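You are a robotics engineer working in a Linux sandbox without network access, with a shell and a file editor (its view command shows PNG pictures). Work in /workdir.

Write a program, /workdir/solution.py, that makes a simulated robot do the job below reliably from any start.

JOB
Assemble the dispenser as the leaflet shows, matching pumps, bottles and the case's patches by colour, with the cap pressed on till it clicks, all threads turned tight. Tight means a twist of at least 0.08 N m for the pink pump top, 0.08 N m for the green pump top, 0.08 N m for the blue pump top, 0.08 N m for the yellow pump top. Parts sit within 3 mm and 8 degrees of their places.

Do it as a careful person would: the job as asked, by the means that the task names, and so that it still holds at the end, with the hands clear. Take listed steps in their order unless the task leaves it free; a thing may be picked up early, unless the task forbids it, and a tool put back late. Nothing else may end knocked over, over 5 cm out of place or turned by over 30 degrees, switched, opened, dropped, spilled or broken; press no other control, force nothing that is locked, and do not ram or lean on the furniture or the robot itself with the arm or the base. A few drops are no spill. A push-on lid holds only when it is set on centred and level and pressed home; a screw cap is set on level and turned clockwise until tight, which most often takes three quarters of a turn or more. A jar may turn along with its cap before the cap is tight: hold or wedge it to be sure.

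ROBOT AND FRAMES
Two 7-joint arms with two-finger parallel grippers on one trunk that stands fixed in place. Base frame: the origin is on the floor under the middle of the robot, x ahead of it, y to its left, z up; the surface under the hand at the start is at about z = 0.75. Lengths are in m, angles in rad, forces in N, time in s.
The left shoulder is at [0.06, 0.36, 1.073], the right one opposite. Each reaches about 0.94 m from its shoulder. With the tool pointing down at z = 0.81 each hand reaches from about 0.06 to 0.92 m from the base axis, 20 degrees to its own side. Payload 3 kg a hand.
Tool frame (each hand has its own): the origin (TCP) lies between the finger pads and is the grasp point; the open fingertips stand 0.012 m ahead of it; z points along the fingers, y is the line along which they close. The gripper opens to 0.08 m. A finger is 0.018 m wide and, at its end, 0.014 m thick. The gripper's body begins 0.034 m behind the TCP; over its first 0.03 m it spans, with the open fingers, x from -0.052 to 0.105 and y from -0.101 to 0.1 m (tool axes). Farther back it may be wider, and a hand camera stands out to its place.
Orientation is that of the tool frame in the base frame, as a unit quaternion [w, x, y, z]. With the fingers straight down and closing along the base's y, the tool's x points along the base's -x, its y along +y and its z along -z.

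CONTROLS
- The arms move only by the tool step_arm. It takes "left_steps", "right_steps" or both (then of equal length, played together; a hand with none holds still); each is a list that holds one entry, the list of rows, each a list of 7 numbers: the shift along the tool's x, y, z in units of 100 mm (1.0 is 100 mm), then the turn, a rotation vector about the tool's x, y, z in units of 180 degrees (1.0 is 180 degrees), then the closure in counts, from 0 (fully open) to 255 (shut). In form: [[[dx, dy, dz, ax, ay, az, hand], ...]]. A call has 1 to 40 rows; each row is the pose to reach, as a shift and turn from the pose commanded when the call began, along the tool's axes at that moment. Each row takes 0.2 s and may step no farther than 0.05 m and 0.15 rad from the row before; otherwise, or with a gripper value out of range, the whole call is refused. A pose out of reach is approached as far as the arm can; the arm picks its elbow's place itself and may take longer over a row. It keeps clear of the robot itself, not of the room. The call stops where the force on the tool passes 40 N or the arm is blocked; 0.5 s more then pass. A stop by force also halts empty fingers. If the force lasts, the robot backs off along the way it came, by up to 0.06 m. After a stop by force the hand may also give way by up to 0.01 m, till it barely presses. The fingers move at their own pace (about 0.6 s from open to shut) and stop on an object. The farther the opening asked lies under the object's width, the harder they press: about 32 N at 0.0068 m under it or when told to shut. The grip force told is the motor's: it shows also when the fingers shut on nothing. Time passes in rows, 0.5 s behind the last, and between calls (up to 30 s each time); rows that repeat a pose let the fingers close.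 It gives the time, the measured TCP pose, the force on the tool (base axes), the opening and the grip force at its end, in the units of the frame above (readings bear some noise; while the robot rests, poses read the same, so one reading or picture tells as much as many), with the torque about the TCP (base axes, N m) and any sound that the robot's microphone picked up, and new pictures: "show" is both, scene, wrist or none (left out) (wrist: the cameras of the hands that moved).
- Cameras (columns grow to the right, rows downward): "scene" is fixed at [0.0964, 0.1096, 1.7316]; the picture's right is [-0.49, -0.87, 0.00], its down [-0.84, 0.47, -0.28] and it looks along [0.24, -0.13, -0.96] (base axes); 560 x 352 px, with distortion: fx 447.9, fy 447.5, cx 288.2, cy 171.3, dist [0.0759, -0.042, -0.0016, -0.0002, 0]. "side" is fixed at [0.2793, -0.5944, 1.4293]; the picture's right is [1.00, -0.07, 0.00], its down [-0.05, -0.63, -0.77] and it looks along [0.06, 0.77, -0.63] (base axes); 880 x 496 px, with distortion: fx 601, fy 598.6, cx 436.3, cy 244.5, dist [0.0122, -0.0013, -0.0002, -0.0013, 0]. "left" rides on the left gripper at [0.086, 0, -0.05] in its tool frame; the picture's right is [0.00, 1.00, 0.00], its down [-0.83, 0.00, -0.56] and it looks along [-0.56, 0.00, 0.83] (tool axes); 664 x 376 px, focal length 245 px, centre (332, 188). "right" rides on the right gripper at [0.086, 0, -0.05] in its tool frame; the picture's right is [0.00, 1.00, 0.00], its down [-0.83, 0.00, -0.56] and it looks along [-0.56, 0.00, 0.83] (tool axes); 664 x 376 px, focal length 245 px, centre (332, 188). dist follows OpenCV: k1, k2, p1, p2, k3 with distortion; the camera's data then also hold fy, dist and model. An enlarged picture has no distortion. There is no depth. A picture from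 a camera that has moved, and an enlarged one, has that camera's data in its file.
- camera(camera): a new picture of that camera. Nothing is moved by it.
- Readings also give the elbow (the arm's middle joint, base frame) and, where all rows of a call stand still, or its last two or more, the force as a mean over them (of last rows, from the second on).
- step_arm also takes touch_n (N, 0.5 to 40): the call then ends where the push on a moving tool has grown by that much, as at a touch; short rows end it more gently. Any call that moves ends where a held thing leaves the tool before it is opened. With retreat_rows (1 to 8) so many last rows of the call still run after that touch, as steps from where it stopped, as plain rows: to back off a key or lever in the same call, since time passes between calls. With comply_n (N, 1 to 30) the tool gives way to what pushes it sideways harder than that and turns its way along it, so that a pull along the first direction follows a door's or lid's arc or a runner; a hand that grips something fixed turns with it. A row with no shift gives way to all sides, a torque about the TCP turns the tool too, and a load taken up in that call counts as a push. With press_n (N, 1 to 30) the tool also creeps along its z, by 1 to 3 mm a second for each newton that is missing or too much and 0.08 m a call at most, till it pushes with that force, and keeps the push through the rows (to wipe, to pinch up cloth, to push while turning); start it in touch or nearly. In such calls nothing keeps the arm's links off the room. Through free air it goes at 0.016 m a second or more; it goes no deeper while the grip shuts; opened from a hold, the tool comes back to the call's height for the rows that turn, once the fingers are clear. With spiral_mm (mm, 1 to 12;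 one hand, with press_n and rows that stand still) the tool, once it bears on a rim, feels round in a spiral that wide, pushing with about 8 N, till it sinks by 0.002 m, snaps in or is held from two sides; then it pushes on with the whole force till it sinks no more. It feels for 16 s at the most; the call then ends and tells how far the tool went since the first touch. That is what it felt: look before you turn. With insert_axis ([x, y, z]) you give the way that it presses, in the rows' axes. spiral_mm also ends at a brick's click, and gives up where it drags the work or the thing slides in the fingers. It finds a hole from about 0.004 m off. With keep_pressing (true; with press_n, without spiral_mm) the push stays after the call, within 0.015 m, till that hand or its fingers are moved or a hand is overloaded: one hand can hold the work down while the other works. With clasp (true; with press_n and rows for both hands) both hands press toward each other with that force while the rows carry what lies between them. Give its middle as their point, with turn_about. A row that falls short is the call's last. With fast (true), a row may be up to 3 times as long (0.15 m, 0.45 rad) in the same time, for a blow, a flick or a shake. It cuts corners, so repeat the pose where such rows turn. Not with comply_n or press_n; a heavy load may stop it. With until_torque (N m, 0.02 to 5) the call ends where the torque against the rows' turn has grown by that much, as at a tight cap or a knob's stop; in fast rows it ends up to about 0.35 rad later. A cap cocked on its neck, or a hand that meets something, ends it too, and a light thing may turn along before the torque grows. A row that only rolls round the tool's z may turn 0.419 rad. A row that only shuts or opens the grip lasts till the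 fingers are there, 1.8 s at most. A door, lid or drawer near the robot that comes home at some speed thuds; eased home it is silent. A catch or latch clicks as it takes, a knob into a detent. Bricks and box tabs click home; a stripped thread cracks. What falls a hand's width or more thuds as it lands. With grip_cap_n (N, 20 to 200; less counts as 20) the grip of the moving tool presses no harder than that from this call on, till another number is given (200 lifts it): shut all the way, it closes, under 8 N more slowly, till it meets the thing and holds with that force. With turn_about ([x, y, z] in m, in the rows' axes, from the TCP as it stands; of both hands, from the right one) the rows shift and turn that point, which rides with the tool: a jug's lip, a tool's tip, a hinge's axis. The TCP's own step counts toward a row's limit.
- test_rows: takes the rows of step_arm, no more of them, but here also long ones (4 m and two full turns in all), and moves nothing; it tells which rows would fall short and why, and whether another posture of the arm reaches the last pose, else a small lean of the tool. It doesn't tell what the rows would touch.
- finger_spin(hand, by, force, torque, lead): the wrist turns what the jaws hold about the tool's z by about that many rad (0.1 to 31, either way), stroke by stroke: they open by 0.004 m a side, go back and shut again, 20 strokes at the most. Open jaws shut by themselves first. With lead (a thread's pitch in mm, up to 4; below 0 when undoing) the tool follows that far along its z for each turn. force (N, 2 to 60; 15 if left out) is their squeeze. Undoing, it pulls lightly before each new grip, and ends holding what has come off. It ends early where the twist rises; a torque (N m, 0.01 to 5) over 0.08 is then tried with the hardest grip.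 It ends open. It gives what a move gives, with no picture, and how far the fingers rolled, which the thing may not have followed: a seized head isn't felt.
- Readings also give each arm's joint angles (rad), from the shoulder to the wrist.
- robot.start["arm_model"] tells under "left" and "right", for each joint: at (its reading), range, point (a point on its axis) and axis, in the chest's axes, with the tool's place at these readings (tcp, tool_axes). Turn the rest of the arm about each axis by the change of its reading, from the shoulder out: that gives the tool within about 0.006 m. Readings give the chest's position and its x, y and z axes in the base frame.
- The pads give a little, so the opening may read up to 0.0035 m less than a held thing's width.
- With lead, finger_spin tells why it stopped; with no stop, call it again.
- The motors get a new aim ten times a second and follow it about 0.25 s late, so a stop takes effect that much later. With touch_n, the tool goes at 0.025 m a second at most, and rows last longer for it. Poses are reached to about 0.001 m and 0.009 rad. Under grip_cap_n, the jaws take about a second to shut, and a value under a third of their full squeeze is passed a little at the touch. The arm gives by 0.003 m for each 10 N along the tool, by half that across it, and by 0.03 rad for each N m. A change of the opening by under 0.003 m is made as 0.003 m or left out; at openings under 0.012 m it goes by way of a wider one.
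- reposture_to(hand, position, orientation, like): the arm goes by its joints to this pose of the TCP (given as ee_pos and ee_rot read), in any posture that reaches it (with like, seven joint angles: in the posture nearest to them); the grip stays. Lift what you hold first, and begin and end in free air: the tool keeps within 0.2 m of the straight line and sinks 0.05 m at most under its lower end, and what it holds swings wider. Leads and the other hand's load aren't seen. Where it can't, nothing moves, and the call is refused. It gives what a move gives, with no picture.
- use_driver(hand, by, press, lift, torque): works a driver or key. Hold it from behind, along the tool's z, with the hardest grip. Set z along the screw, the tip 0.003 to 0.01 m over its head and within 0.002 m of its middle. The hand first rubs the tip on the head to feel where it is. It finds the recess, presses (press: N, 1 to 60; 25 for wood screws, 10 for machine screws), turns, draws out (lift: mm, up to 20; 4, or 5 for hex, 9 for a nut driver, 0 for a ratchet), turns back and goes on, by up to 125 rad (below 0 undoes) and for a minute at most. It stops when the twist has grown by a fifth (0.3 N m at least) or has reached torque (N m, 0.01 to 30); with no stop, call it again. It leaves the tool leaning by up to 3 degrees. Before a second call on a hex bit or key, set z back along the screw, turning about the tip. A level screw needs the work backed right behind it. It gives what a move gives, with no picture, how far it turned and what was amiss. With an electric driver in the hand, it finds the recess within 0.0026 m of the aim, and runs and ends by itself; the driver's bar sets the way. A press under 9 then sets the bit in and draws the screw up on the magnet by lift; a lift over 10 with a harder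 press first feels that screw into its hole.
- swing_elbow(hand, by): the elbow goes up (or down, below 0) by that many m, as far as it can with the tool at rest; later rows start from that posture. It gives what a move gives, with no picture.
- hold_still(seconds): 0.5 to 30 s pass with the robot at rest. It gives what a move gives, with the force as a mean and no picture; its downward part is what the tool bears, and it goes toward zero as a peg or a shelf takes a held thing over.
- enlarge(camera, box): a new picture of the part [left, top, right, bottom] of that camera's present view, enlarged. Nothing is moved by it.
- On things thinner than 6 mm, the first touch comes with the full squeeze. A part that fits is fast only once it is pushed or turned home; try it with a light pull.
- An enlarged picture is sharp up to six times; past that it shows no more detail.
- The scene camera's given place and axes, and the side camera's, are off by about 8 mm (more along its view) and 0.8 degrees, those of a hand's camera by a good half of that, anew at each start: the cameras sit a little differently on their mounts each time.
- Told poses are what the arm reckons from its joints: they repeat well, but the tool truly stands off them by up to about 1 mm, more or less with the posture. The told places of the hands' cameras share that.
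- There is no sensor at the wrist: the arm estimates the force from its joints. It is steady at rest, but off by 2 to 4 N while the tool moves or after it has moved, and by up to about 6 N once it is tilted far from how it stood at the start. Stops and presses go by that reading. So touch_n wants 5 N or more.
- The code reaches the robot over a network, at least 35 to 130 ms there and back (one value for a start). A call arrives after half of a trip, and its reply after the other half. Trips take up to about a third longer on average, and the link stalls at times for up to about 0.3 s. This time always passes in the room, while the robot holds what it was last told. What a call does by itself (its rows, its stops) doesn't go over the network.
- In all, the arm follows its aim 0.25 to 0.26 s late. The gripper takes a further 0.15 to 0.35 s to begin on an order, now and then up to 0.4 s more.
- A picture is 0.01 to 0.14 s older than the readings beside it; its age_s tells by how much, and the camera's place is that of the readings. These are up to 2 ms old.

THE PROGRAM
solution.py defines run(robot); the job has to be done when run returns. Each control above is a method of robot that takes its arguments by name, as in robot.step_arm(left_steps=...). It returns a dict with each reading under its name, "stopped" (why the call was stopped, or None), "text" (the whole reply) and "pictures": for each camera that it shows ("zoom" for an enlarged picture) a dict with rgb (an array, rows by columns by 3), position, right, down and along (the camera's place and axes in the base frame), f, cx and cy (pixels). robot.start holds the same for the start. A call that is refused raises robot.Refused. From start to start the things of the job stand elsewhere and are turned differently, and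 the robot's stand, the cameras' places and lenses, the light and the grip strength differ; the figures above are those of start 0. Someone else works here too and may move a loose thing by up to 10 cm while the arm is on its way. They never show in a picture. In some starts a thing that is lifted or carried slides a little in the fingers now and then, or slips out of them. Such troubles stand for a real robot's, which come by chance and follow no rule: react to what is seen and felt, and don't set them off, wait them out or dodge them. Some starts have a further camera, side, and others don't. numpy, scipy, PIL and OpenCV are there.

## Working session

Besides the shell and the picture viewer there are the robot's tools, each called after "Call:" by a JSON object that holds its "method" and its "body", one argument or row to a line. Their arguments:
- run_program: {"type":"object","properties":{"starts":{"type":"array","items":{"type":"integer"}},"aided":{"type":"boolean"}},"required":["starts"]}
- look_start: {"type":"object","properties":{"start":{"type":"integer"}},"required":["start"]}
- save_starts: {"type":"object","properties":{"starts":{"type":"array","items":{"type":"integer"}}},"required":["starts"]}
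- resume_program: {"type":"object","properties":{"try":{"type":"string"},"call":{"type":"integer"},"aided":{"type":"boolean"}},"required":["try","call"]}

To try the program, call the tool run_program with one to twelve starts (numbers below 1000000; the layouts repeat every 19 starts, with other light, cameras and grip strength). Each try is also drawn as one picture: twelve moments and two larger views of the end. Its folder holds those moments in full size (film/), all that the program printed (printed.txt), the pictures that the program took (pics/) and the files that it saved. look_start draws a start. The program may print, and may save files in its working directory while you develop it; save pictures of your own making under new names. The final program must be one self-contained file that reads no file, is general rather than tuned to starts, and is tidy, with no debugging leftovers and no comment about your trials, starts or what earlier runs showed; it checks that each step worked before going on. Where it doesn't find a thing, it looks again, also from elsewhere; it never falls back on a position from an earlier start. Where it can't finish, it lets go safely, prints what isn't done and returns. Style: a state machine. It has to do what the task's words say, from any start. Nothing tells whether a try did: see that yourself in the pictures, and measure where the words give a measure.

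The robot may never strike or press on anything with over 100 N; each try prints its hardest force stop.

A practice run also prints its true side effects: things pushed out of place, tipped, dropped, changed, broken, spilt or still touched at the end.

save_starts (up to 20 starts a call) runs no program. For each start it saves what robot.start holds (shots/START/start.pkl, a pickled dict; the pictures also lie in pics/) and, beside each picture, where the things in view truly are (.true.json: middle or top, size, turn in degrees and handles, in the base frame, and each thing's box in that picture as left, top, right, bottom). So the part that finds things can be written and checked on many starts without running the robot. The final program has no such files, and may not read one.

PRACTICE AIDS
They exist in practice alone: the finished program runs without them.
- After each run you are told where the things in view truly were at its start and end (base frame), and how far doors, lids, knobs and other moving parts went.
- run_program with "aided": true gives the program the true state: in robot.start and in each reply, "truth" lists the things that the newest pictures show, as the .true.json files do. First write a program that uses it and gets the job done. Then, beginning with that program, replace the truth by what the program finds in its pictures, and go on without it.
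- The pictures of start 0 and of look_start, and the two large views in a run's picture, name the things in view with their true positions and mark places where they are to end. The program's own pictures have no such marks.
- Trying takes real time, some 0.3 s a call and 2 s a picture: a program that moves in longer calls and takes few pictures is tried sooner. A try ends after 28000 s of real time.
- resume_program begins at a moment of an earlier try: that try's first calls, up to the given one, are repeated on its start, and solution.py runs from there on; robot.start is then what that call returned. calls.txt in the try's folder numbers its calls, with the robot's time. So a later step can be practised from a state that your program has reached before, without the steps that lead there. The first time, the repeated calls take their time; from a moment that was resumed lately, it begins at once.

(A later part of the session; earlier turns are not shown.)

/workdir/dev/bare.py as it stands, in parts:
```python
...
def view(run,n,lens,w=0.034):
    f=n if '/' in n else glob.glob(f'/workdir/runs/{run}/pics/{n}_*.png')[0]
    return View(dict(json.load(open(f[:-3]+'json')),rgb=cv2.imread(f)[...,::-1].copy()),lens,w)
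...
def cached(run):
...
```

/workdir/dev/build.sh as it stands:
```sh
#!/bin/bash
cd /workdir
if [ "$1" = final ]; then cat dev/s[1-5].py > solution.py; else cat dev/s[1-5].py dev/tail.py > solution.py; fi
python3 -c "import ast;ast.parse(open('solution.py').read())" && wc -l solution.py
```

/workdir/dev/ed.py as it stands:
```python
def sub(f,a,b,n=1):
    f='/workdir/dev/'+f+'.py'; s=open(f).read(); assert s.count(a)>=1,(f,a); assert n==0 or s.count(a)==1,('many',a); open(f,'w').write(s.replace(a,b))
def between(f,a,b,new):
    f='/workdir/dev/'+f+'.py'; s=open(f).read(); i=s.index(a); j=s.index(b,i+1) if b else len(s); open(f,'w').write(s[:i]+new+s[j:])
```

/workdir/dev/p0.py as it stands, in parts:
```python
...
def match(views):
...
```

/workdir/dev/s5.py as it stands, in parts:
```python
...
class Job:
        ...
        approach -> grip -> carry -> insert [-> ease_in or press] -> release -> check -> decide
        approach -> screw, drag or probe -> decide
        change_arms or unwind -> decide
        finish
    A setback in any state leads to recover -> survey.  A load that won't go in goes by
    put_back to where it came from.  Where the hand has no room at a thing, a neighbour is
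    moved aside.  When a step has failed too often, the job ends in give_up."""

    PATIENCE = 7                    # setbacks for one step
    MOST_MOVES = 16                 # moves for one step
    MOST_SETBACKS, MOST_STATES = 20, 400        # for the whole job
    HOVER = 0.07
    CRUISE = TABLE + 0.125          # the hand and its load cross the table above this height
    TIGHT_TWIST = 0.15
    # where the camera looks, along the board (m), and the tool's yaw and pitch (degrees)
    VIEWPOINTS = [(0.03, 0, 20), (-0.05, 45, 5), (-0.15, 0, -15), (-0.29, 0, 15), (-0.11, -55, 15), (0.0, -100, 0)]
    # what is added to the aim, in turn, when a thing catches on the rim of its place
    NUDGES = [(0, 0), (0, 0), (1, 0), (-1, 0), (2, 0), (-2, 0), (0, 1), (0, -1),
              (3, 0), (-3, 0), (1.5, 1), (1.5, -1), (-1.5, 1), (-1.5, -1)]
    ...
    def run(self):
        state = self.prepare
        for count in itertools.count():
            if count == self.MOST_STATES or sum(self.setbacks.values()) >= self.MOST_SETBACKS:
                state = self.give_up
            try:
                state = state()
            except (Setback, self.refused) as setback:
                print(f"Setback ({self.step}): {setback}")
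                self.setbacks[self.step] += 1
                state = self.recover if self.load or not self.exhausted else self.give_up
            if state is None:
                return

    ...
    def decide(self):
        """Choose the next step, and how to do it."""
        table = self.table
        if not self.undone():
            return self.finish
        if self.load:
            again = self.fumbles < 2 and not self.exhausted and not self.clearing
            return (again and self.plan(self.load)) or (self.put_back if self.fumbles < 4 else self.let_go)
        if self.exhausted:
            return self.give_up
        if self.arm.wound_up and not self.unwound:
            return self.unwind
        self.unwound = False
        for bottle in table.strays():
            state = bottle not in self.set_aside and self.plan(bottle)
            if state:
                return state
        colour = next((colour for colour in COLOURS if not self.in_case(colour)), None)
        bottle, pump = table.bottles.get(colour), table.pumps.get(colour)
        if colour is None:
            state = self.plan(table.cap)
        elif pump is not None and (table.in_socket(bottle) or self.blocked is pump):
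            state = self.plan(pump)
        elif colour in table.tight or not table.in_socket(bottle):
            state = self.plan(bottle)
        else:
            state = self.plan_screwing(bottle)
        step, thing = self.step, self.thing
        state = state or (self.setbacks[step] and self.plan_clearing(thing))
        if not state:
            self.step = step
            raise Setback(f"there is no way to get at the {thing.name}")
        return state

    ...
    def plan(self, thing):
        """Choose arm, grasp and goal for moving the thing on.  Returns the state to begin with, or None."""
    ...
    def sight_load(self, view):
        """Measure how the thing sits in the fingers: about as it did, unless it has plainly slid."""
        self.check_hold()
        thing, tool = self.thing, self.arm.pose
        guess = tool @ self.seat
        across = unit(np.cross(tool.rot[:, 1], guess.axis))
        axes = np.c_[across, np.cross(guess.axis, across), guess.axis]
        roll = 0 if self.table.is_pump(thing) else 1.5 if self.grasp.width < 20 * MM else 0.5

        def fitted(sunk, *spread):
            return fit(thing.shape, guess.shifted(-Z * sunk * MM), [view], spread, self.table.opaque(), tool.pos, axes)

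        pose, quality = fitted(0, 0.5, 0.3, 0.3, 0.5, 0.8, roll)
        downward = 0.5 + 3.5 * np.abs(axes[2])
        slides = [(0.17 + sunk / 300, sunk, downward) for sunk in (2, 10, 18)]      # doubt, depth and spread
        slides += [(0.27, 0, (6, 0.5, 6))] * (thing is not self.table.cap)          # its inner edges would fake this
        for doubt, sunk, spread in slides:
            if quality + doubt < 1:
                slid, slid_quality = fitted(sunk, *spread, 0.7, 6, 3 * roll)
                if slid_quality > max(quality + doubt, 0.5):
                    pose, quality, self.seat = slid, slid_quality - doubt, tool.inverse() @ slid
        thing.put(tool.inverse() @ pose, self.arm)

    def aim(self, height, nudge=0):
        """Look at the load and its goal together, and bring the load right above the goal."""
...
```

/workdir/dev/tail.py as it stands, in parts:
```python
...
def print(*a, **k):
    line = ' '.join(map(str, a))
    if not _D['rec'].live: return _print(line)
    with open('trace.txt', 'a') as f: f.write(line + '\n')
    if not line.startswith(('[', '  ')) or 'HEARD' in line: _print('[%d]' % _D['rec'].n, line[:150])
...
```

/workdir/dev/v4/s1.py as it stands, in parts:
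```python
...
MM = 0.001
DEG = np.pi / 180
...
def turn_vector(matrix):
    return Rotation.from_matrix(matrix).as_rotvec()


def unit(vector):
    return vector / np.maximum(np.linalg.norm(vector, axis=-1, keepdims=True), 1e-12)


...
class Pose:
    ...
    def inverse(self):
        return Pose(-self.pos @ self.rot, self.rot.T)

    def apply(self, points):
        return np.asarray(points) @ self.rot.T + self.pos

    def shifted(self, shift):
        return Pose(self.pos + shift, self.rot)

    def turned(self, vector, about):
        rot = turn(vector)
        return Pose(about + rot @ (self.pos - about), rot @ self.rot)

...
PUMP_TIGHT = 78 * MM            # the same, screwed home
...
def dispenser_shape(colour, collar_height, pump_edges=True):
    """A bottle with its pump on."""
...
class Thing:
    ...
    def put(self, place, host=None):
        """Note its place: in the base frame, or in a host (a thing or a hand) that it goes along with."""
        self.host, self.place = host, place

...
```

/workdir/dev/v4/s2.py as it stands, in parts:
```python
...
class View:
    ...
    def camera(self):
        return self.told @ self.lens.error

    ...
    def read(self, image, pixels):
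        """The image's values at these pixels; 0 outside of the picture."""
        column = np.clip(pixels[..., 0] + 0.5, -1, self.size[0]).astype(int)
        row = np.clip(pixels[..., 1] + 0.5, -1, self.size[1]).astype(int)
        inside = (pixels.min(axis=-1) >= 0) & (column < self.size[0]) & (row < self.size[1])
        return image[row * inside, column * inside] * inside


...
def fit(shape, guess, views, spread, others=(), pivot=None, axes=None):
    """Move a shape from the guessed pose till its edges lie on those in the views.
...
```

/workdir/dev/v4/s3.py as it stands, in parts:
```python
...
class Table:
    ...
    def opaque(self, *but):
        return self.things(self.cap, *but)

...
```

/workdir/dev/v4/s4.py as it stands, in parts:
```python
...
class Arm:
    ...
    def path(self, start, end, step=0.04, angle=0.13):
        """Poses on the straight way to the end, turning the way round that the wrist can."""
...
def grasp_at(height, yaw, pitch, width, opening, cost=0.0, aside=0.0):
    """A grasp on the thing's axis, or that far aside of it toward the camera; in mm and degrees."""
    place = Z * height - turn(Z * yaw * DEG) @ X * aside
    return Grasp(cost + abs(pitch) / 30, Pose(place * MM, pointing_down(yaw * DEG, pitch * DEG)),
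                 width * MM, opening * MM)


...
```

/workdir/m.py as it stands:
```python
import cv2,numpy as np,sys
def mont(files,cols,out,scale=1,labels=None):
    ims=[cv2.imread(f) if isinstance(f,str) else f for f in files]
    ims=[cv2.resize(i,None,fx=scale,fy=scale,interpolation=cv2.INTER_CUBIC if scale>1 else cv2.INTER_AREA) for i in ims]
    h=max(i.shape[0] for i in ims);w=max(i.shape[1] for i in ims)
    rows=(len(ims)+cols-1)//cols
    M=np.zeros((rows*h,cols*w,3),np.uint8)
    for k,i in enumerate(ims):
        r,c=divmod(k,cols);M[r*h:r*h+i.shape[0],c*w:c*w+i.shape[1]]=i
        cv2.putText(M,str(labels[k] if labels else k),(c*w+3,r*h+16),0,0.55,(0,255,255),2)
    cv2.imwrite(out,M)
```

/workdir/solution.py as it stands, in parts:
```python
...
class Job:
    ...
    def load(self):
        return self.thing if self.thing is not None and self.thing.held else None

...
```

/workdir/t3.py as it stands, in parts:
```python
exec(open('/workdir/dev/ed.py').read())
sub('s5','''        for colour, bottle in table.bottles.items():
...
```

View /tmp/a.png

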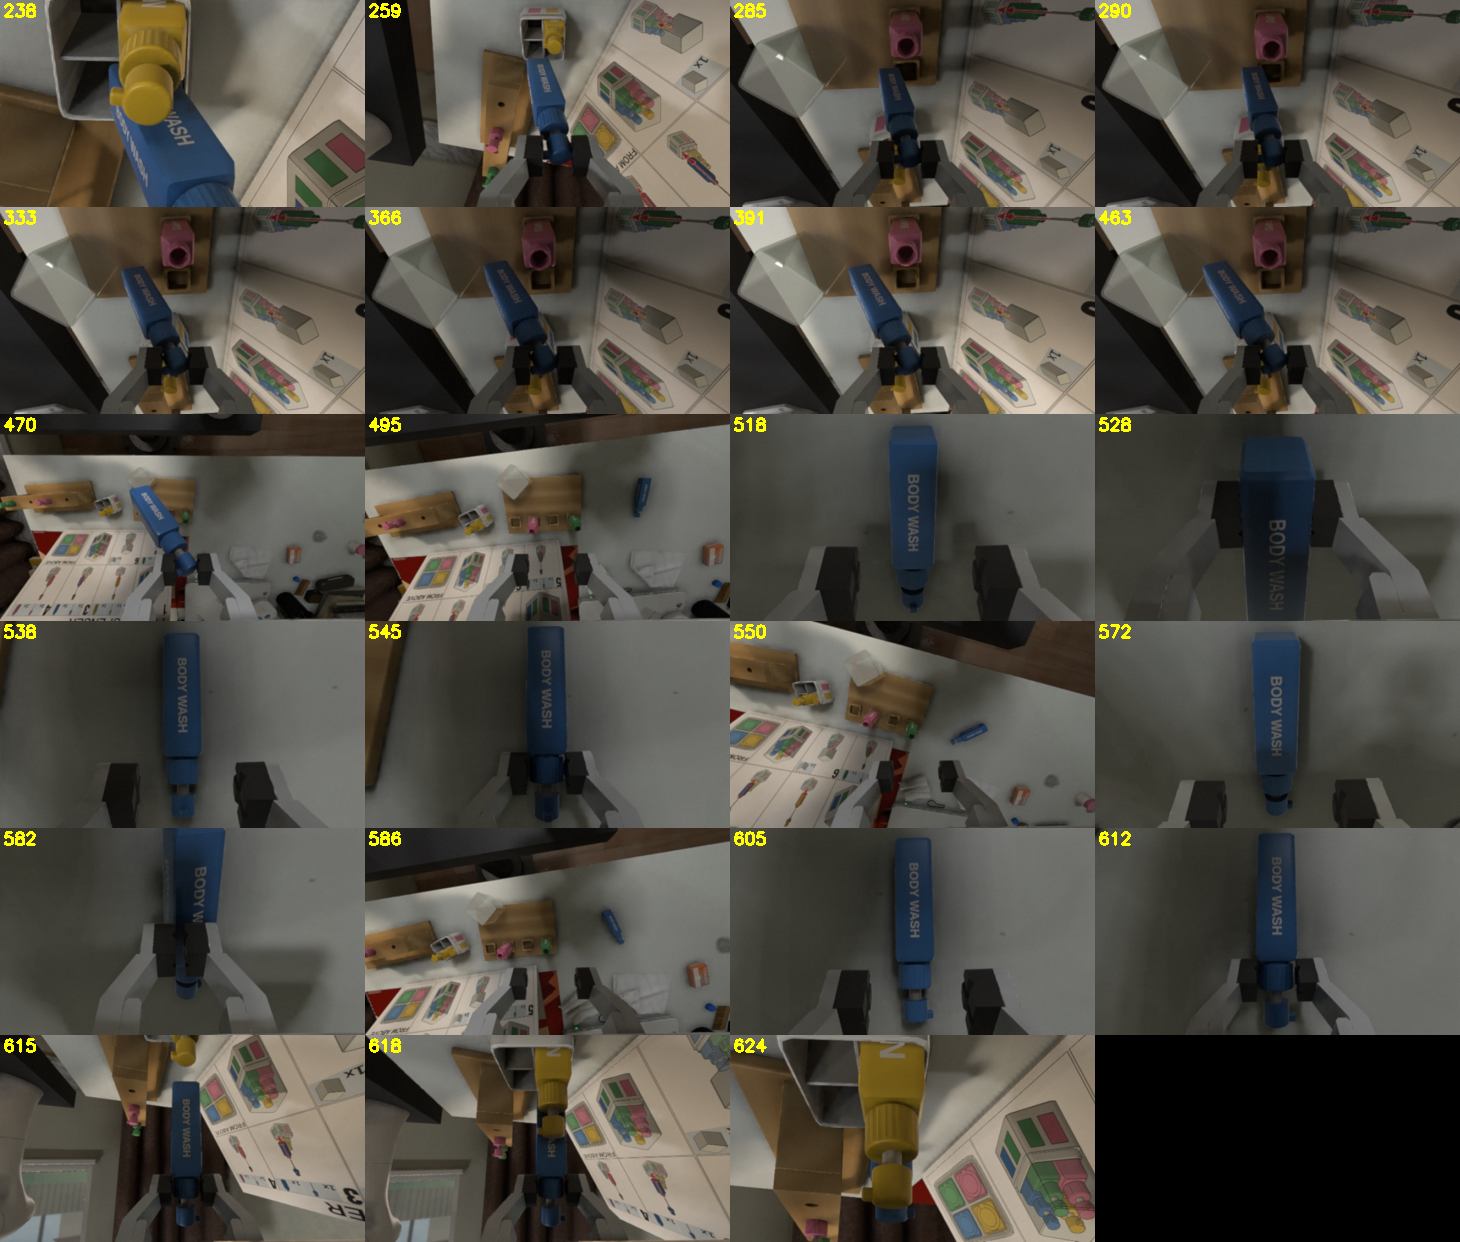

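```bash
cd /workdir; export OMP_NUM_THREADS=1; cat > /tmp/t1.py <<'EOF'
exec(open('/workdir/dev/bare.py').read())
import time
run='035_start332'
t,lens=cached(run)
shape=dispenser_shape('blue',PUMP_TIGHT)
seat=grasp_at(92.2,90,0,19,36).tool.inverse()
for n in ['226','229','233','256','259','285','333','463']:
    v=view(run,n,lens,0.019); tool=v.tool; guess=tool@seat
    across=unit(np.cross(tool.rot[:,1],guess.axis)); axes=np.c_[across,np.cross(guess.axis,across),guess.axis]
    def show(tag,p,q):
        l=guess.inverse()@p
        return f'{tag} q{q:.2f} top{np.round(l.apply(Z*0.092)/MM-Z*92).astype(int)} r{np.round(turn_vector(l.rot)/DEG).astype(int)}'
    out=[show('n',*fit(shape,guess,[v],(0.5,0.3,0.3,0.5,0.8,1.5),(),tool.pos,axes))]
    t0=time.time()
    r=[fit(shape,guess.shifted(-Z*s*MM).turned(across*a*DEG,tool.pos),[v],(4,2,5,6,8,10),(),tool.pos,axes) for s in (0,15) for a in (0,15,-15)]
    r.sort(key=lambda x:-x[1])
    print(n,out[0],'|',show('w',*r[0]),'|',show('w2',*r[1]),f'{time.time()-t0:.1f}s')
EOF
python /tmp/t1.py
```

```text
14 views; lens [-4.2395  2.3138 -7.7017] [-0.3716  0.6298  0.4654] height error -0.06829938512421428 cast [ 0.0159  0.0164 -0.0344]
226 n q0.74 top[0 0 0] r[-1  1  0] | w q0.88 top[ 0  2 -1] r[-2  2  2] | w2 q0.86 top[ 0  2 -1] r[-2  2  2] 0.1s
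229 n q0.79 top[0 0 0] r[-1  1  0] | w q0.87 top[ 0  1 -1] r[-1  1  2] | w2 q0.87 top[ 0  1 -1] r[-1  1  2] 0.1s
233 n q0.46 top[0 0 0] r[0 1 0] | w q0.61 top[1 0 0] r[1 2 1] | w2 q0.57 top[1 0 0] r[1 1 0] 0.1s
256 n q0.04 top[0 0 0] r[0 0 0] | w q0.87 top[  2   0 -19] r[  0 -10  -1] | w2 q0.82 top[  2  -4 -16] r[ 3 -9  1] 0.1s
259 n q0.03 top[0 0 0] r[0 0 0] | w q0.88 top[  2  -1 -18] r[  0 -10  -3] | w2 q0.86 top[  2  -4 -16] r[  1 -10  -1] 0.1s
285 n q0.05 top[0 0 0] r[0 0 0] | w q0.81 top[  2   1 -20] r[ -2 -10  -2] | w2 q0.76 top[  2  -2 -18] r[ -1 -10   1] 0.1s
333 n q0.01 top[0 0 0] r[0 0 0] | w q0.90 top[  6  -3 -16] r[ -8 -23   3] | w2 q0.90 top[  5  -3 -16] r[ -8 -23   2] 0.1s
463 n q0.01 top[0 0 0] r[0 0 0] | w q0.88 top[  8  -4 -16] r[-11 -31   4] | w2 q0.61 top[  7  -3 -16] r[  1 -25   8] 0.1s
```

```bash
cd /workdir; python - <<'EOF'
import glob,json,os
exec(open('m.py').read())
def pics(run):
    return [f for f in sorted(glob.glob(f'runs/{run}/pics/*.png')) if not os.path.basename(f).startswith('000')]
def nth(run,call):
    n=sum(1 for l in open(f'runs/{run}/calls.txt') if l.split()[3] in('camera','enlarge') and int(l.split()[0])<=call); return n
fs=pics('035_start325'); n=nth('035_start325',200); a=fs[n-8:n+2]
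fs=pics('035_start327'); n=nth('035_start327',189); b=fs[n-8:n+2]
mont(a+b,5,'/tmp/a.png',0.45,[os.path.basename(f)[:3] for f in a+b])
EOF
sed -n 168,201p runs/035_start325/calls.txt | awk '{printf "%s:%s:%s ", $1,$2,substr($4,1,4)}'; echo; grep -n finger_spin runs/035_start348/calls.txt
```

```text
168:322.9:step 169:323.0:enla 170:324.4:step 171:324.5:enla 172:325.6:step 173:327.4:step 174:328.6:step 175:330.6:step 176:330.6:enla 177:334.9:step 178:335.9:step 179:335.9:enla 180:337.0:step 181:338.0:step 182:341.4:step 183:341.5:enla 184:342.7:step 185:343.6:step 186:344.6:step 187:345.6:step 188:347.9:step 189:349.2:step 190:350.4:step 191:352.2:step 192:352.3:enla 193:357.8:step 194:358.8:step 195:358.9:enla 196:360.1:step 197:360.2:enla 198:361.3:step 199:363.1:step 200:402.9:fing 201:404.2:step 
52:52 142.0 s finger_spin
108:108 252.8 s finger_spin
307:307 576.0 s finger_spin
401:401 745.1 s finger_spin
```

View /tmp/a.png

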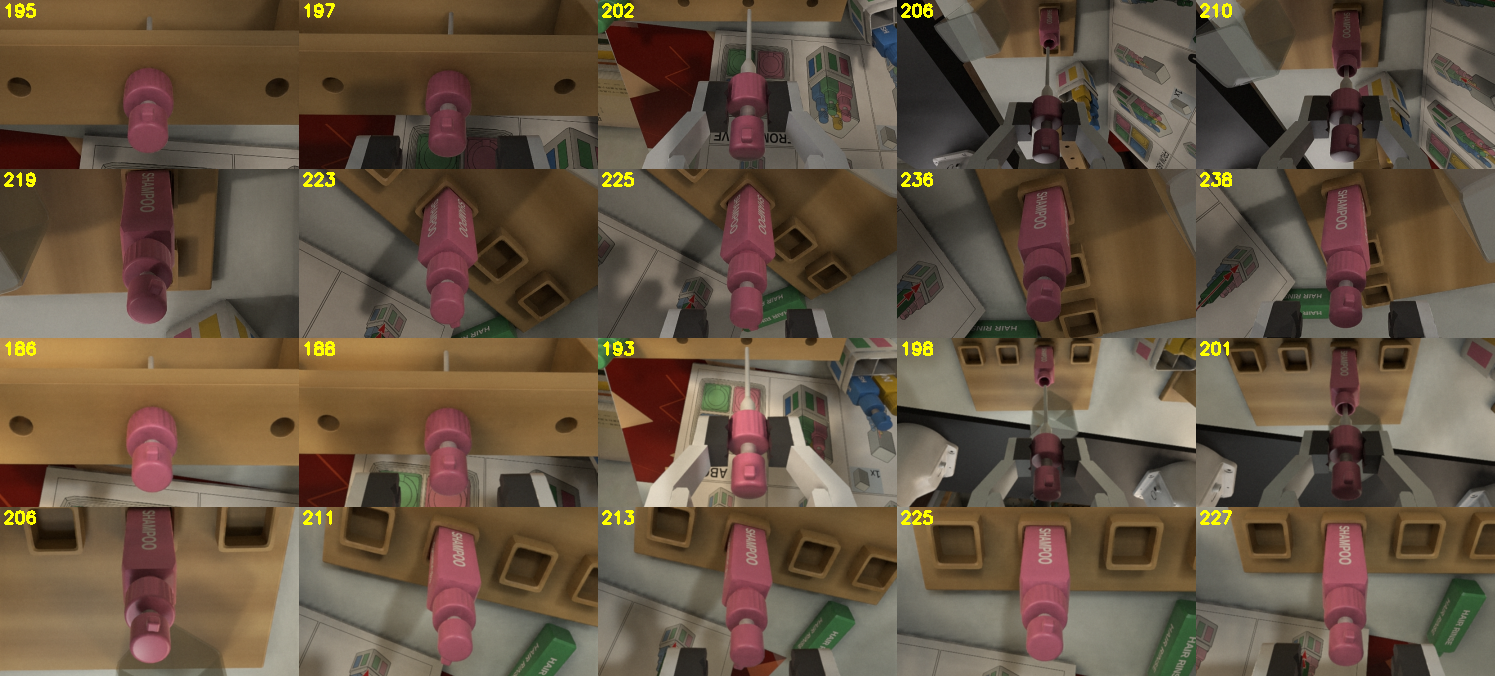

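```bash
cd /workdir; export OMP_NUM_THREADS=1; cat > /tmp/e.py <<'EOF'
exec(open('/workdir/dev/ed.py').read())
sub('s5','''    PATIENCE = 7                    # setbacks for one step
    MOST_MOVES = 16                 # moves for one step
    MOST_SETBACKS, MOST_STATES = 20, 400        # for the whole job''','''    PATIENCE = 9                    # setbacks for one step
    MOST_MOVES = 20                 # moves for one step
    MOST_SETBACKS, MOST_STATES = 24, 480        # for the whole job''')
sub('s5','''                state = self.recover if self.load or not self.exhausted else self.give_up
''','''                state = self.recover if self.load or self.setbacks[self.step] <= self.PATIENCE else self.give_up
''')
sub('s5','''        if self.exhausted:
            return self.give_up
        if self.arm.wound_up''','''        if self.arm.wound_up''')
sub('s5','''        step, thing = self.step, self.thing
        state = state or''','''        if self.exhausted:
            return self.give_up
        step, thing = self.step, self.thing
        state = state or''')
sub('s5','''            state = bottle not in self.set_aside and self.plan(bottle)
            if state:
                return state
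''','''            state = bottle not in self.set_aside and self.plan(bottle)
            if state:
                return self.give_up if self.exhausted else state
''')
sub('s5','''        def fitted(sunk, *spread):
            return fit(thing.shape, guess.shifted(-Z * sunk * MM), [view], spread, self.table.opaque(), tool.pos, axes)
''','''        def fitted(sunk, *spread, lean=0):
            start = guess.shifted(-Z * sunk * MM).turned(across * lean * DEG, tool.pos)
            return fit(thing.shape, start, [view], spread, self.table.opaque(), tool.pos, axes)
''')
sub('s5','''        thing.put(tool.inverse() @ pose, self.arm)

    def aim''','''        if quality < 0.25 and self.fumbles and thing is not self.table.cap:         # it may hang askew
            askew, quality = max((fitted(sunk, 4, 2, 5, 6, 8, 6 * roll, lean=lean)
                                  for sunk in (0, 15) for lean in (0, 15, -15)), key=lambda result: result[1])
            if quality > 0.7:
                pose, self.seat = askew, tool.inverse() @ askew
        thing.put(tool.inverse() @ pose, self.arm)

    def aim''')
EOF
python /tmp/e.py; dev/build.sh final; python - <<'EOF'
import re,glob
rows=[]
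for d in sorted(glob.glob('/workdir/runs/03[03]_*')+glob.glob('/workdir/runs/024_*')):
    try: L=open(d+'/trace.txt').read().split('\n')
    except: continue
    cur=None;feels=[]
    for i,l in enumerate(L):
        m=re.match(r'\[.*\] (\w+): (.*)',l)
        if m:
            if m[1]=='insert' and 'pump' in m[2]: cur=m[2];feels=[]
            elif m[1]=='release' and cur: rows.append((d[-12:],cur[9:],feels)); cur=None
            elif m[1] not in('ease_in',): cur=None
        elif cur and 'feel' in l:
            v=re.findall(r'-?\d+\.?\d*',l); feels.append((float(v[2])-4,float(v[0]),float(v[1]),float(v[5])))
import numpy as np
s=np.array([r[2][-1][0] for r in rows]); print(len(s),np.percentile(s,[0,5,25,50,75,95,100]))
print([ (r[0],r[1],[round(f[0],1) for f in r[2][1:]]) for r in rows if len(r[2])>2 or r[2][-1][0]>2])
EOF
for r in 031_start306 035_start327 035_start325; do n=$(grep finger_spin runs/$r/calls.txt | sed -n 3p | cut -d' ' -f1); sed -n "$((n-20)),$((n-7))p" runs/$r/calls.txt | awk '{printf "%.1f:%s ", $2-p,substr($4,1,4); p=$2}'; echo; done
```

```text
2183 solution.py
112 [-0.8   -0.4    0.     0.25   0.525  1.745  5.6  ]
[('024_start212', 'green pump', [6.6, 5.5]), ('024_start215', 'blue pump', [7.0, 5.6]), ('024_start219', 'pink pump', [6.0, -0.2]), ('024_start221', 'blue pump', [2.1]), ('024_start227', 'blue pump', [6.2, 5.5]), ('024_start227', 'green pump', [6.2, -0.2]), ('030_start247', 'yellow pump', [6.0, 0.2]), ('030_start247', 'blue pump', [5.5, -0.7]), ('030_start247', 'pink pump', [5.6, -0.3]), ('030_start247', 'green pump', [6.5, -0.1]), ('030_start252', 'green pump', [5.5, -0.7]), ('030_start253', 'yellow pump', [6.5, 5.5, 0.2]), ('030_start253', 'blue pump', [5.8, -0.1]), ('030_start253', 'pink pump', [7.0, 7.0, 7.1, 6.4, 0.4]), ('030_start255',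 'blue pump', [5.9, -0.3]), ('030_start259', 'yellow pump', [9.0, 2.0]), ('030_start265', 'green pump', [6.5, 6.2, -0.3]), ('030_start272', 'yellow pump', [7.2, 1.1]), ('030_start272', 'pink pump', [7.3, 6.4, 0.7]), ('030_start272', 'green pump', [7.5, 1.6]), ('030_start291', 'yellow pump', [5.7, -0.2]), ('033_start276', 'green pump', [5.9, -0.1])]
331.3:enla 4.4:step 1.0:step 0.1:enla 1.2:step 3.5:step 0.1:enla 1.3:step 1.0:step 2.5:step 1.3:step 1.8:step 0.2:enla 5.7:step 
321.2:step 1.3:step 1.0:step 0.1:enla 1.2:step 3.4:step 0.0:enla 1.2:step 2.5:step 1.2:step 1.8:step 0.1:enla 5.8:step 1.7:step 
337.0:step 1.0:step 3.4:step 0.1:enla 1.2:step 0.9:step 1.0:step 1.0:step 2.3:step 1.3:step 1.2:step 1.8:step 0.1:enla 5.5:step 
```

```bash
cd /workdir; python - <<'EOF'
import glob,json,os
exec(open('m.py').read())
run='035_start348'
fs=[f for f in sorted(glob.glob(f'runs/{run}/pics/*.png')) if not os.path.basename(f).startswith('000')]
def nth(call): return sum(1 for l in open(f'runs/{run}/calls.txt') if l.split()[3] in('camera','enlarge') and int(l.split()[0])<=call)
a=[f for f in fs[nth(135):nth(307)] if json.load(open(f[:-3]+'json'))['position'][2]<1.06][:20]
mont(a,5,'/tmp/a.png',0.45,[os.path.basename(f)[:3] for f in a])
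EOF
sed -n '/def decide/,/def unwind/p' solution.py; awk 'length>120' solution.py
```

```text
    def decide(self):
        """Choose the next step, and how to do it."""
        table = self.table
        if not self.undone():
            return self.finish
        if self.load:
            again = self.fumbles < 2 and not self.exhausted and not self.clearing
            return (again and self.plan(self.load)) or (self.put_back if self.fumbles < 4 else self.let_go)
        if self.arm.wound_up and not self.unwound:
            return self.unwind
        self.unwound = False
        for bottle in table.strays():
            state = bottle not in self.set_aside and self.plan(bottle)
            if state:
                return self.give_up if self.exhausted else state
        colour = next((colour for colour in COLOURS if not self.in_case(colour)), None)
        bottle, pump = table.bottles.get(colour), table.pumps.get(colour)
        if colour is None:
            state = self.plan(table.cap)
        elif pump is not None and (table.in_socket(bottle) or self.blocked is pump):
            state = self.plan(pump)
        elif colour in table.tight or not table.in_socket(bottle):
            state = self.plan(bottle)
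        else:
            state = self.plan_screwing(bottle)
        if self.exhausted:
            return self.give_up
        step, thing = self.step, self.thing
        state = state or (self.setbacks[step] and self.plan_clearing(thing))
        if not state:
            self.step = step
            raise Setback(f"there is no way to get at the {thing.name}")
        return state

    def unwind(self):
```

View /tmp/a.png

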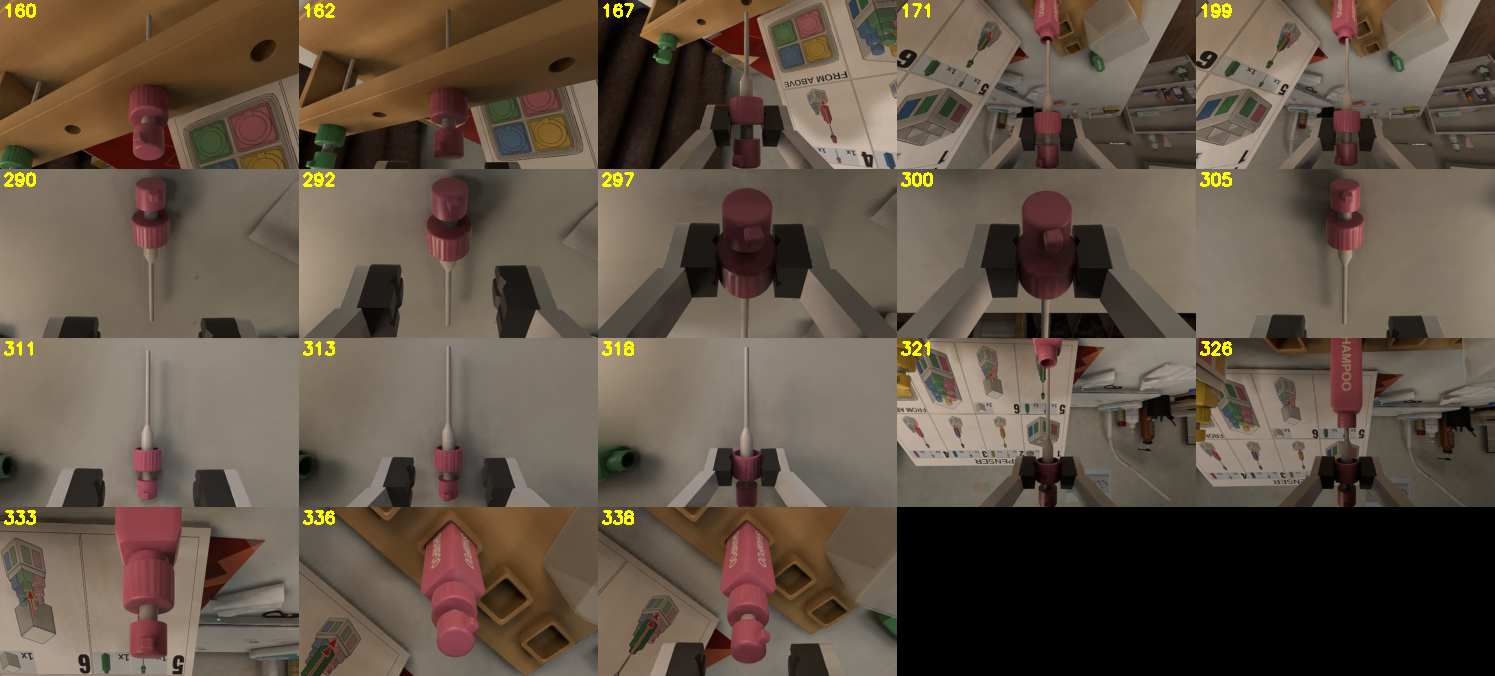

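```bash
cd /workdir; cp solution.py dev/final_v5.py; mkdir -p dev/v5; cp dev/s[1-5].py dev/v5/; grep finger_spin runs/034_start315/calls.txt; cat > solution.py <<'EOF'
import numpy as np
def show(tag, r):
    print(tag, [(t.get('name'), t.get('middle'), t.get('turn')) for t in (r.get('truth') or []) if 'yellow' in str(t.get('name'))])
def run(robot):
    r = robot.camera(camera='left'); print([t for t in r['truth'] if 'yellow' in str(t)])
    robot.step_arm(left_steps=[[[0,0,0,0,0,0,255]]])
    r = robot.camera(camera='left'); print([t for t in r['truth'] if 'yellow' in str(t)])
    r = robot.step_arm(left_steps=[[[0,0,0,0,0,-k*7/180,255] for k in (1,2,3,4,5,5)]])
    print(r['stopped'], r['left_wrist_force'])
    r = robot.camera(camera='left'); print([t for t in r['truth'] if 'yellow' in str(t)])
    r = robot.finger_spin(hand='left', by=12, force=20, torque=0.15, lead=2.5)
    print(r['stopped'], np.degrees(r['fingers rolled']))
    r = robot.camera(camera='left'); print([t for t in r['truth'] if 'yellow' in str(t)])
    raise SystemExit('experiment')
EOF
```

```text
55 133.7 s finger_spin
113 247.3 s finger_spin
175 359.2 s finger_spin
273 531.3 s finger_spin
```

Call:
{"method": "resume_program", "body": {
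  "try": "034_start315",
  "call": 54,
  "aided": true
}}

```text
start 315: the program crashed; ended at 138 s after 7 calls; force stops 0; side effects: none; picture: runs/036_start315/film.png
truly, at the start (base frame, m): dispenser case middle [0.399, -0.116, 0.78], turned -88.0 degrees; pink travel bottle middle [0.365, 0.026, 0.806], turned -91.0 degrees; green travel bottle middle [0.469, 0.147, 0.762], turned -4.0 degrees; blue travel bottle middle [0.364, -0.028, 0.806], turned -91.0 degrees; yellow travel bottle middle [0.366, 0.08, 0.806], turned -91.0 degrees; pink pump top middle [0.356, -0.259, 0.819], turned -93.0 degrees; green pump top middle [0.352, -0.367, 0.819], turned -93.0 degrees; blue pump top middle [0.359, -0.205, 0.819], turned -93.0 degrees; yellow pump top middle [0.354, -0.313, 0.819], turned -93.0 degrees; dispenser cap middle [0.273, 0.018, 0.796], turned 134.0 degrees; dispenser leaflet middle [0.565, -0.11, 0.883], turned -90.0 degrees; hand soap pump middle [0.726, -0.286, 0.937], slid to -0.0 (shut 0.0, open 0.013); pump rack middle [0.356, -0.286, 0.794], turned -93.0 degrees; hand soap bottle collar middle [0.734, -0.293, 0.836], turned -132.0 degrees; hand soap bottle middle [0.734, -0.293, 0.828], turned -132.0 degrees; bottle board middle [0.325, 0.053, 0.763], turned -91.0 degrees
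truly, at the end (base frame, m): dispenser case middle [0.399, -0.116, 0.78], turned -88.0 degrees; pink travel bottle middle [0.365, 0.026, 0.806], turned -91.0 degrees; green travel bottle middle [0.469, 0.147, 0.762], turned -4.0 degrees; blue travel bottle middle [0.364, -0.028, 0.806], turned -91.0 degrees; yellow travel bottle middle [0.366, 0.08, 0.806], turned -92.0 degrees; pink pump top middle [0.356, -0.259, 0.819], turned -93.0 degrees; green pump top middle [0.352, -0.367, 0.819], turned -93.0 degrees; blue pump top middle [0.359, -0.205, 0.819], turned -93.0 degrees; yellow pump top middle [0.365, 0.08, 0.822], turned -94.0 degrees; dispenser cap middle [0.273, 0.018, 0.796], turned 134.0 degrees; bottle board middle [0.325, 0.053, 0.763], turned -91.0 degrees; dispenser leaflet middle [0.565, -0.11, 0.883], turned -90.0 degrees; right desk drawer middle [0.39, -0.103, 0.649], slid to 0.0 (shut 0.0, open 0.35); crumpled tissue middle [0.622, 0.219, 0.757], its own corners [[0.555, 0.232, 0.76], [0.608, 0.155, 0.758], [0.688, 0.199, 0.756], [0.653, 0.286, 0.755]], 74% lying open; pump rack middle [0.356, -0.286, 0.794], turned -93.0 degrees; leather pouch middle [0.753, -0.002, 0.789]
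truly, parts that move: hand soap pump slides from 0 (shut) to 13 (open) mm: -0 at the start, -0 to -0 on the way, -0 at the end; right desk drawer slides from 0 (shut) to 350 (open) mm: 0 at the start, 0 to 0 on the way, 0 at the end
[{'name': 'yellow travel bottle', 'centre': [0.366, 0.08, 0.806], 'size': [0.023, 0.023, 0.089], 'yaw': -91.0, 'tilt': 0, 'foot_top_z': [0.762, 0.851]}, {'name': 'yellow pump top', 'centre': [0.366, 0.08, 0.826], 'size': [0.02, 0.02, 0.103], 'yaw': 87.0, 'tilt': 0, 'foot_top_z': [0.774, 0.877]}]
[{'name': 'yellow travel bottle', 'centre': [0.366, 0.08, 0.807], 'size': [0.023, 0.023, 0.089], 'yaw': -91.0, 'tilt': 1, 'foot_top_z': [0.762, 0.851]}, {'name': 'yellow pump top', 'centre': [0.366, 0.08, 0.826], 'size': [0.02, 0.02, 0.103], 'yaw': 87.0, 'tilt': 1, 'foot_top_z': [0.774, 0.877]}]
None [-1.0, -0.8, 4.1]
[{'name': 'yellow travel bottle', 'centre': [0.365, 0.08, 0.806], 'size': [0.023, 0.023, 0.089], 'yaw': -87.0, 'tilt': 1, 'foot_top_z': [0.762, 0.851]}, {'name': 'yellow pump top', 'centre': [0.365, 0.079, 0.826], 'size': [0.02, 0.02, 0.103], 'yaw': 94.0, 'tilt': 1, 'foot_top_z': [0.774, 0.877]}]
the twist at the wrist rose to the torque asked for 584.0158805768481
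[{'name': 'yellow travel bottle', 'centre': [0.366, 0.08, 0.806], 'size': [0.023, 0.023, 0.089], 'yaw': -92.0, 'tilt': 0, 'foot_top_z': [0.762, 0.851]}, {'name': 'yellow pump top', 'centre': [0.365, 0.08, 0.822], 'size': [0.02, 0.02, 0.103], 'yaw': -94.0, 'tilt': 0, 'foot_top_z': [0.77, 0.873]}]
experiment
```

```bash
cd /workdir; cat > solution.py <<'EOF'
import numpy as np
def run(robot):
    def show(tag):
        r = robot.camera(camera='left'); print(tag, [(t['centre'], t['yaw'], t['tilt']) for t in r['truth'] if 'yellow' in str(t)], r['left_ee_pos'], r['left_grip_width'])
    def go(rows, **o):
        r = robot.step_arm(left_steps=[rows], **o); print('   ', r['stopped'], r['left_wrist_force'], r.get('heard'))
    go([[0,0,0,0,0,0,255]])
    go([[0,0,-0.005*k,0,0,-k*4/180,255] for k in (1,2,3,4,4)]); show('back16 up2')
    go([[0,0,-0.02*k,0,0,-k*3/180,255] for k in (1,2,3,4,5,5)]); show('back31 up12')
    go([[0,0,0,0,0,-k*7/180,255] for k in (1,2,2)]); show('back45')
    go([[0,0,0.04*k,0,0,0,255] for k in (1,2,3,4)], touch_n=6); show('down')
    r = robot.finger_spin(hand='left', by=12, force=20, torque=0.15, lead=2.5)
    print(r['stopped'], np.degrees(r['fingers rolled'])); show('tight')
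    raise SystemExit('experiment')
EOF
```

```text
(no output)
```

Call:
{"method": "resume_program", "body": {
  "try": "034_start315",
  "call": 54,
  "aided": true
}}

```text
start 315: the program crashed; ended at 98 s after 3 calls; force stops 0; side effects: dp yellow pump is still touched; picture: runs/037_start315/film.png
truly, at the start (base frame, m): dispenser case middle [0.399, -0.116, 0.78], turned -88.0 degrees; pink travel bottle middle [0.365, 0.026, 0.806], turned -91.0 degrees; green travel bottle middle [0.469, 0.147, 0.762], turned -4.0 degrees; blue travel bottle middle [0.364, -0.028, 0.806], turned -91.0 degrees; yellow travel bottle middle [0.366, 0.08, 0.806], turned -91.0 degrees; pink pump top middle [0.356, -0.259, 0.819], turned -93.0 degrees; green pump top middle [0.352, -0.367, 0.819], turned -93.0 degrees; blue pump top middle [0.359, -0.205, 0.819], turned -93.0 degrees; yellow pump top middle [0.354, -0.313, 0.819], turned -93.0 degrees; dispenser cap middle [0.273, 0.018, 0.796], turned 134.0 degrees; dispenser leaflet middle [0.565, -0.11, 0.883], turned -90.0 degrees; hand soap pump middle [0.726, -0.286, 0.937], slid to -0.0 (shut 0.0, open 0.013); pump rack middle [0.356, -0.286, 0.794], turned -93.0 degrees; hand soap bottle collar middle [0.734, -0.293, 0.836], turned -132.0 degrees; hand soap bottle middle [0.734, -0.293, 0.828], turned -132.0 degrees; bottle board middle [0.325, 0.053, 0.763], turned -91.0 degrees
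truly, at the end (base frame, m): dispenser case middle [0.399, -0.116, 0.78], turned -88.0 degrees; pink travel bottle middle [0.365, 0.026, 0.806], turned -89.0 degrees; green travel bottle middle [0.469, 0.147, 0.762], turned -4.0 degrees; blue travel bottle middle [0.366, -0.028, 0.806], turned -90.0 degrees; yellow travel bottle middle [0.365, 0.08, 0.807], turned -86.0 degrees; pink pump top middle [0.356, -0.259, 0.819], turned -93.0 degrees; green pump top middle [0.352, -0.367, 0.819], turned -93.0 degrees; blue pump top middle [0.359, -0.205, 0.819], turned -93.0 degrees; yellow pump top middle [0.365, 0.081, 0.826], turned 95.0 degrees; dispenser cap middle [0.273, 0.017, 0.796], turned 135.0 degrees; bottle board middle [0.325, 0.053, 0.763], turned -89.0 degrees; dispenser leaflet middle [0.565, -0.11, 0.883], turned -90.0 degrees; right desk drawer middle [0.39, -0.103, 0.649], slid to 0.0 (shut 0.0, open 0.35); crumpled tissue middle [0.622, 0.219, 0.757], its own corners [[0.555, 0.232, 0.76], [0.608, 0.155, 0.758], [0.688, 0.199, 0.756], [0.653, 0.286, 0.755]], 74% lying open; pump rack middle [0.356, -0.286, 0.794], turned -93.0 degrees; leather pouch middle [0.753, -0.002, 0.789]
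truly, parts that move: hand soap pump slides from 0 (shut) to 13 (open) mm: -0 at the start, -0 to -0 on the way, -0 at the end; right desk drawer slides from 0 (shut) to 350 (open) mm: 0 at the start, 0 to 0 on the way, 0 at the end
    None [-0.5, -1.7, 4.2] None
    None [-1.5, 0.2, 0.7] None
Traceback (most recent call last):
  File "solution.py", line 8, in run
    go([[0,0,-0.005*k,0,0,-k*4/180,255] for k in (1,2,3,4,4)]); show('back16 up2')
                                                                ~~~~^^^^^^^^^^^^^^
  File "solution.py", line 4, in show
    r = robot.camera(camera='left'); print(tag, [(t['centre'], t['yaw'], t['tilt']) for t in r['truth'] if 'yellow' in str(t)], r['left_ee_pos'], r['left_grip_width'])
                                                                                                                                ~^^^^^^^^^^^^^^^
KeyError: 'left_ee_pos'
```

```bash
cd /workdir; cat > solution.py <<'EOF'
import numpy as np
def run(robot):
    def show(tag):
        r = robot.camera(camera='left'); print(tag, [(t['centre'], t['yaw'], t['tilt']) for t in r['truth'] if 'yellow' in str(t)])
    def go(rows, **o):
        r = robot.step_arm(left_steps=[rows], **o); print('   ', r['stopped'], r['left_wrist_force'], r.get('heard'), r['left_ee_pos'], r['left_grip_width'])
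    r = robot.finger_spin(hand='left', by=-0.6, force=20, lead=-2.5)
    print(r['stopped'], np.degrees(r['fingers rolled']), r['left_grip_width'], r['left_ee_pos']); show('undo')
    go([[0,0,0,0,0,0,255]])
    go([[0,0,-0.02*k,0,0,0,255] for k in (1,2,3,4,5,5)]); show('up10')
    go([[0,0,0,0,0,-k*7/180,255] for k in (1,2,3,3)]); show('back21')
    go([[0,0,0.04*k,0,0,0,255] for k in (1,2,3,4)], touch_n=6); show('down')
    r = robot.finger_spin(hand='left', by=12, force=20, torque=0.15, lead=2.5)
    print(r['stopped'], np.degrees(r['fingers rolled'])); show('tight')
    raise SystemExit('experiment')
EOF
```

```text
(no output)
```

Call:
{"method": "resume_program", "body": {
  "try": "034_start315",
  "call": 54,
  "aided": true
}}

```text
start 315: the program crashed; ended at 157 s after 11 calls; force stops 0; side effects: dp yellow pump is still touched; picture: runs/038_start315/film.png
truly, at the start (base frame, m): dispenser case middle [0.399, -0.116, 0.78], turned -88.0 degrees; pink travel bottle middle [0.365, 0.026, 0.806], turned -91.0 degrees; green travel bottle middle [0.469, 0.147, 0.762], turned -4.0 degrees; blue travel bottle middle [0.364, -0.028, 0.806], turned -91.0 degrees; yellow travel bottle middle [0.366, 0.08, 0.806], turned -91.0 degrees; pink pump top middle [0.356, -0.259, 0.819], turned -93.0 degrees; green pump top middle [0.352, -0.367, 0.819], turned -93.0 degrees; blue pump top middle [0.359, -0.205, 0.819], turned -93.0 degrees; yellow pump top middle [0.354, -0.313, 0.819], turned -93.0 degrees; dispenser cap middle [0.273, 0.018, 0.796], turned 134.0 degrees; dispenser leaflet middle [0.565, -0.11, 0.883], turned -90.0 degrees; hand soap pump middle [0.726, -0.286, 0.937], slid to -0.0 (shut 0.0, open 0.013); pump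 rack middle [0.356, -0.286, 0.794], turned -93.0 degrees; hand soap bottle collar middle [0.734, -0.293, 0.836], turned -132.0 degrees; hand soap bottle middle [0.734, -0.293, 0.828], turned -132.0 degrees; bottle board middle [0.325, 0.053, 0.763], turned -91.0 degrees
truly, at the end (base frame, m): dispenser case middle [0.399, -0.116, 0.78], turned -88.0 degrees; pink travel bottle middle [0.365, 0.027, 0.806], turned -90.0 degrees; green travel bottle middle [0.469, 0.147, 0.762], turned -4.0 degrees; blue travel bottle middle [0.364, -0.027, 0.806], turned -90.0 degrees; yellow travel bottle middle [0.365, 0.081, 0.806], turned 178.0 degrees; pink pump top middle [0.356, -0.259, 0.819], turned -93.0 degrees; green pump top middle [0.352, -0.367, 0.819], turned -93.0 degrees; blue pump top middle [0.359, -0.205, 0.819], turned -93.0 degrees; yellow pump top middle [0.365, 0.081, 0.822], turned -163.0 degrees; dispenser cap middle [0.273, 0.018, 0.796], turned 134.0 degrees; bottle board middle [0.325, 0.054, 0.763], turned -90.0 degrees; dispenser leaflet middle [0.565, -0.11, 0.883], turned -90.0 degrees; right desk drawer middle [0.39, -0.103, 0.649], slid to 0.0 (shut 0.0, open 0.35); crumpled tissue middle [0.622, 0.219, 0.757], its own corners [[0.555, 0.232, 0.76], [0.608, 0.155, 0.758], [0.688, 0.199, 0.756], [0.653, 0.286, 0.755]], 74% lying open; pump rack middle [0.356, -0.286, 0.794], turned -93.0 degrees; leather pouch middle [0.753, -0.002, 0.789]
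truly, parts that move: hand soap pump slides from 0 (shut) to 13 (open) mm: -0 at the start, -0 to -0 on the way, -0 at the end; right desk drawer slides from 0 (shut) to 350 (open) mm: 0 at the start, 0 to 0 on the way, 0 at the end
None -33.976397251257815 0.031 [0.3659, 0.0793, 0.8586]
undo [([0.366, 0.08, 0.806], -89.0, 0), ([0.366, 0.08, 0.826], 92.0, 0)]
    None [-1.7, -1.7, -0.2] None [0.3659, 0.0793, 0.8586] 0.0188
    None [-0.4, -4.4, 0.6] None [0.3659, 0.0796, 0.8679] 0.0188
up10 [([0.366, 0.08, 0.816], -89.0, 0), ([0.366, 0.08, 0.835], 92.0, 0)]
    None [-0.9, -1.8, 1.3] None [0.3657, 0.0796, 0.8678] 0.0188
back21 [([0.366, 0.08, 0.816], -86.0, 0), ([0.366, 0.08, 0.835], 95.0, 0)]
    stopped in row 2 (left hand): the force on the tool changed by as much as was asked; the commanded pose now lies on the row's line, as far along as the tool got [-1.9, -1.6, -0.9] None [0.3654, 0.0796, 0.8667] 0.0188
down [([0.365, 0.08, 0.815], -86.0, 1), ([0.366, 0.08, 0.834], 94.0, 1)]
the grip shut on nothing 639.9938571611295
tight [([0.365, 0.081, 0.806], 178.0, 0), ([0.365, 0.081, 0.822], -163.0, 0)]
experiment
```

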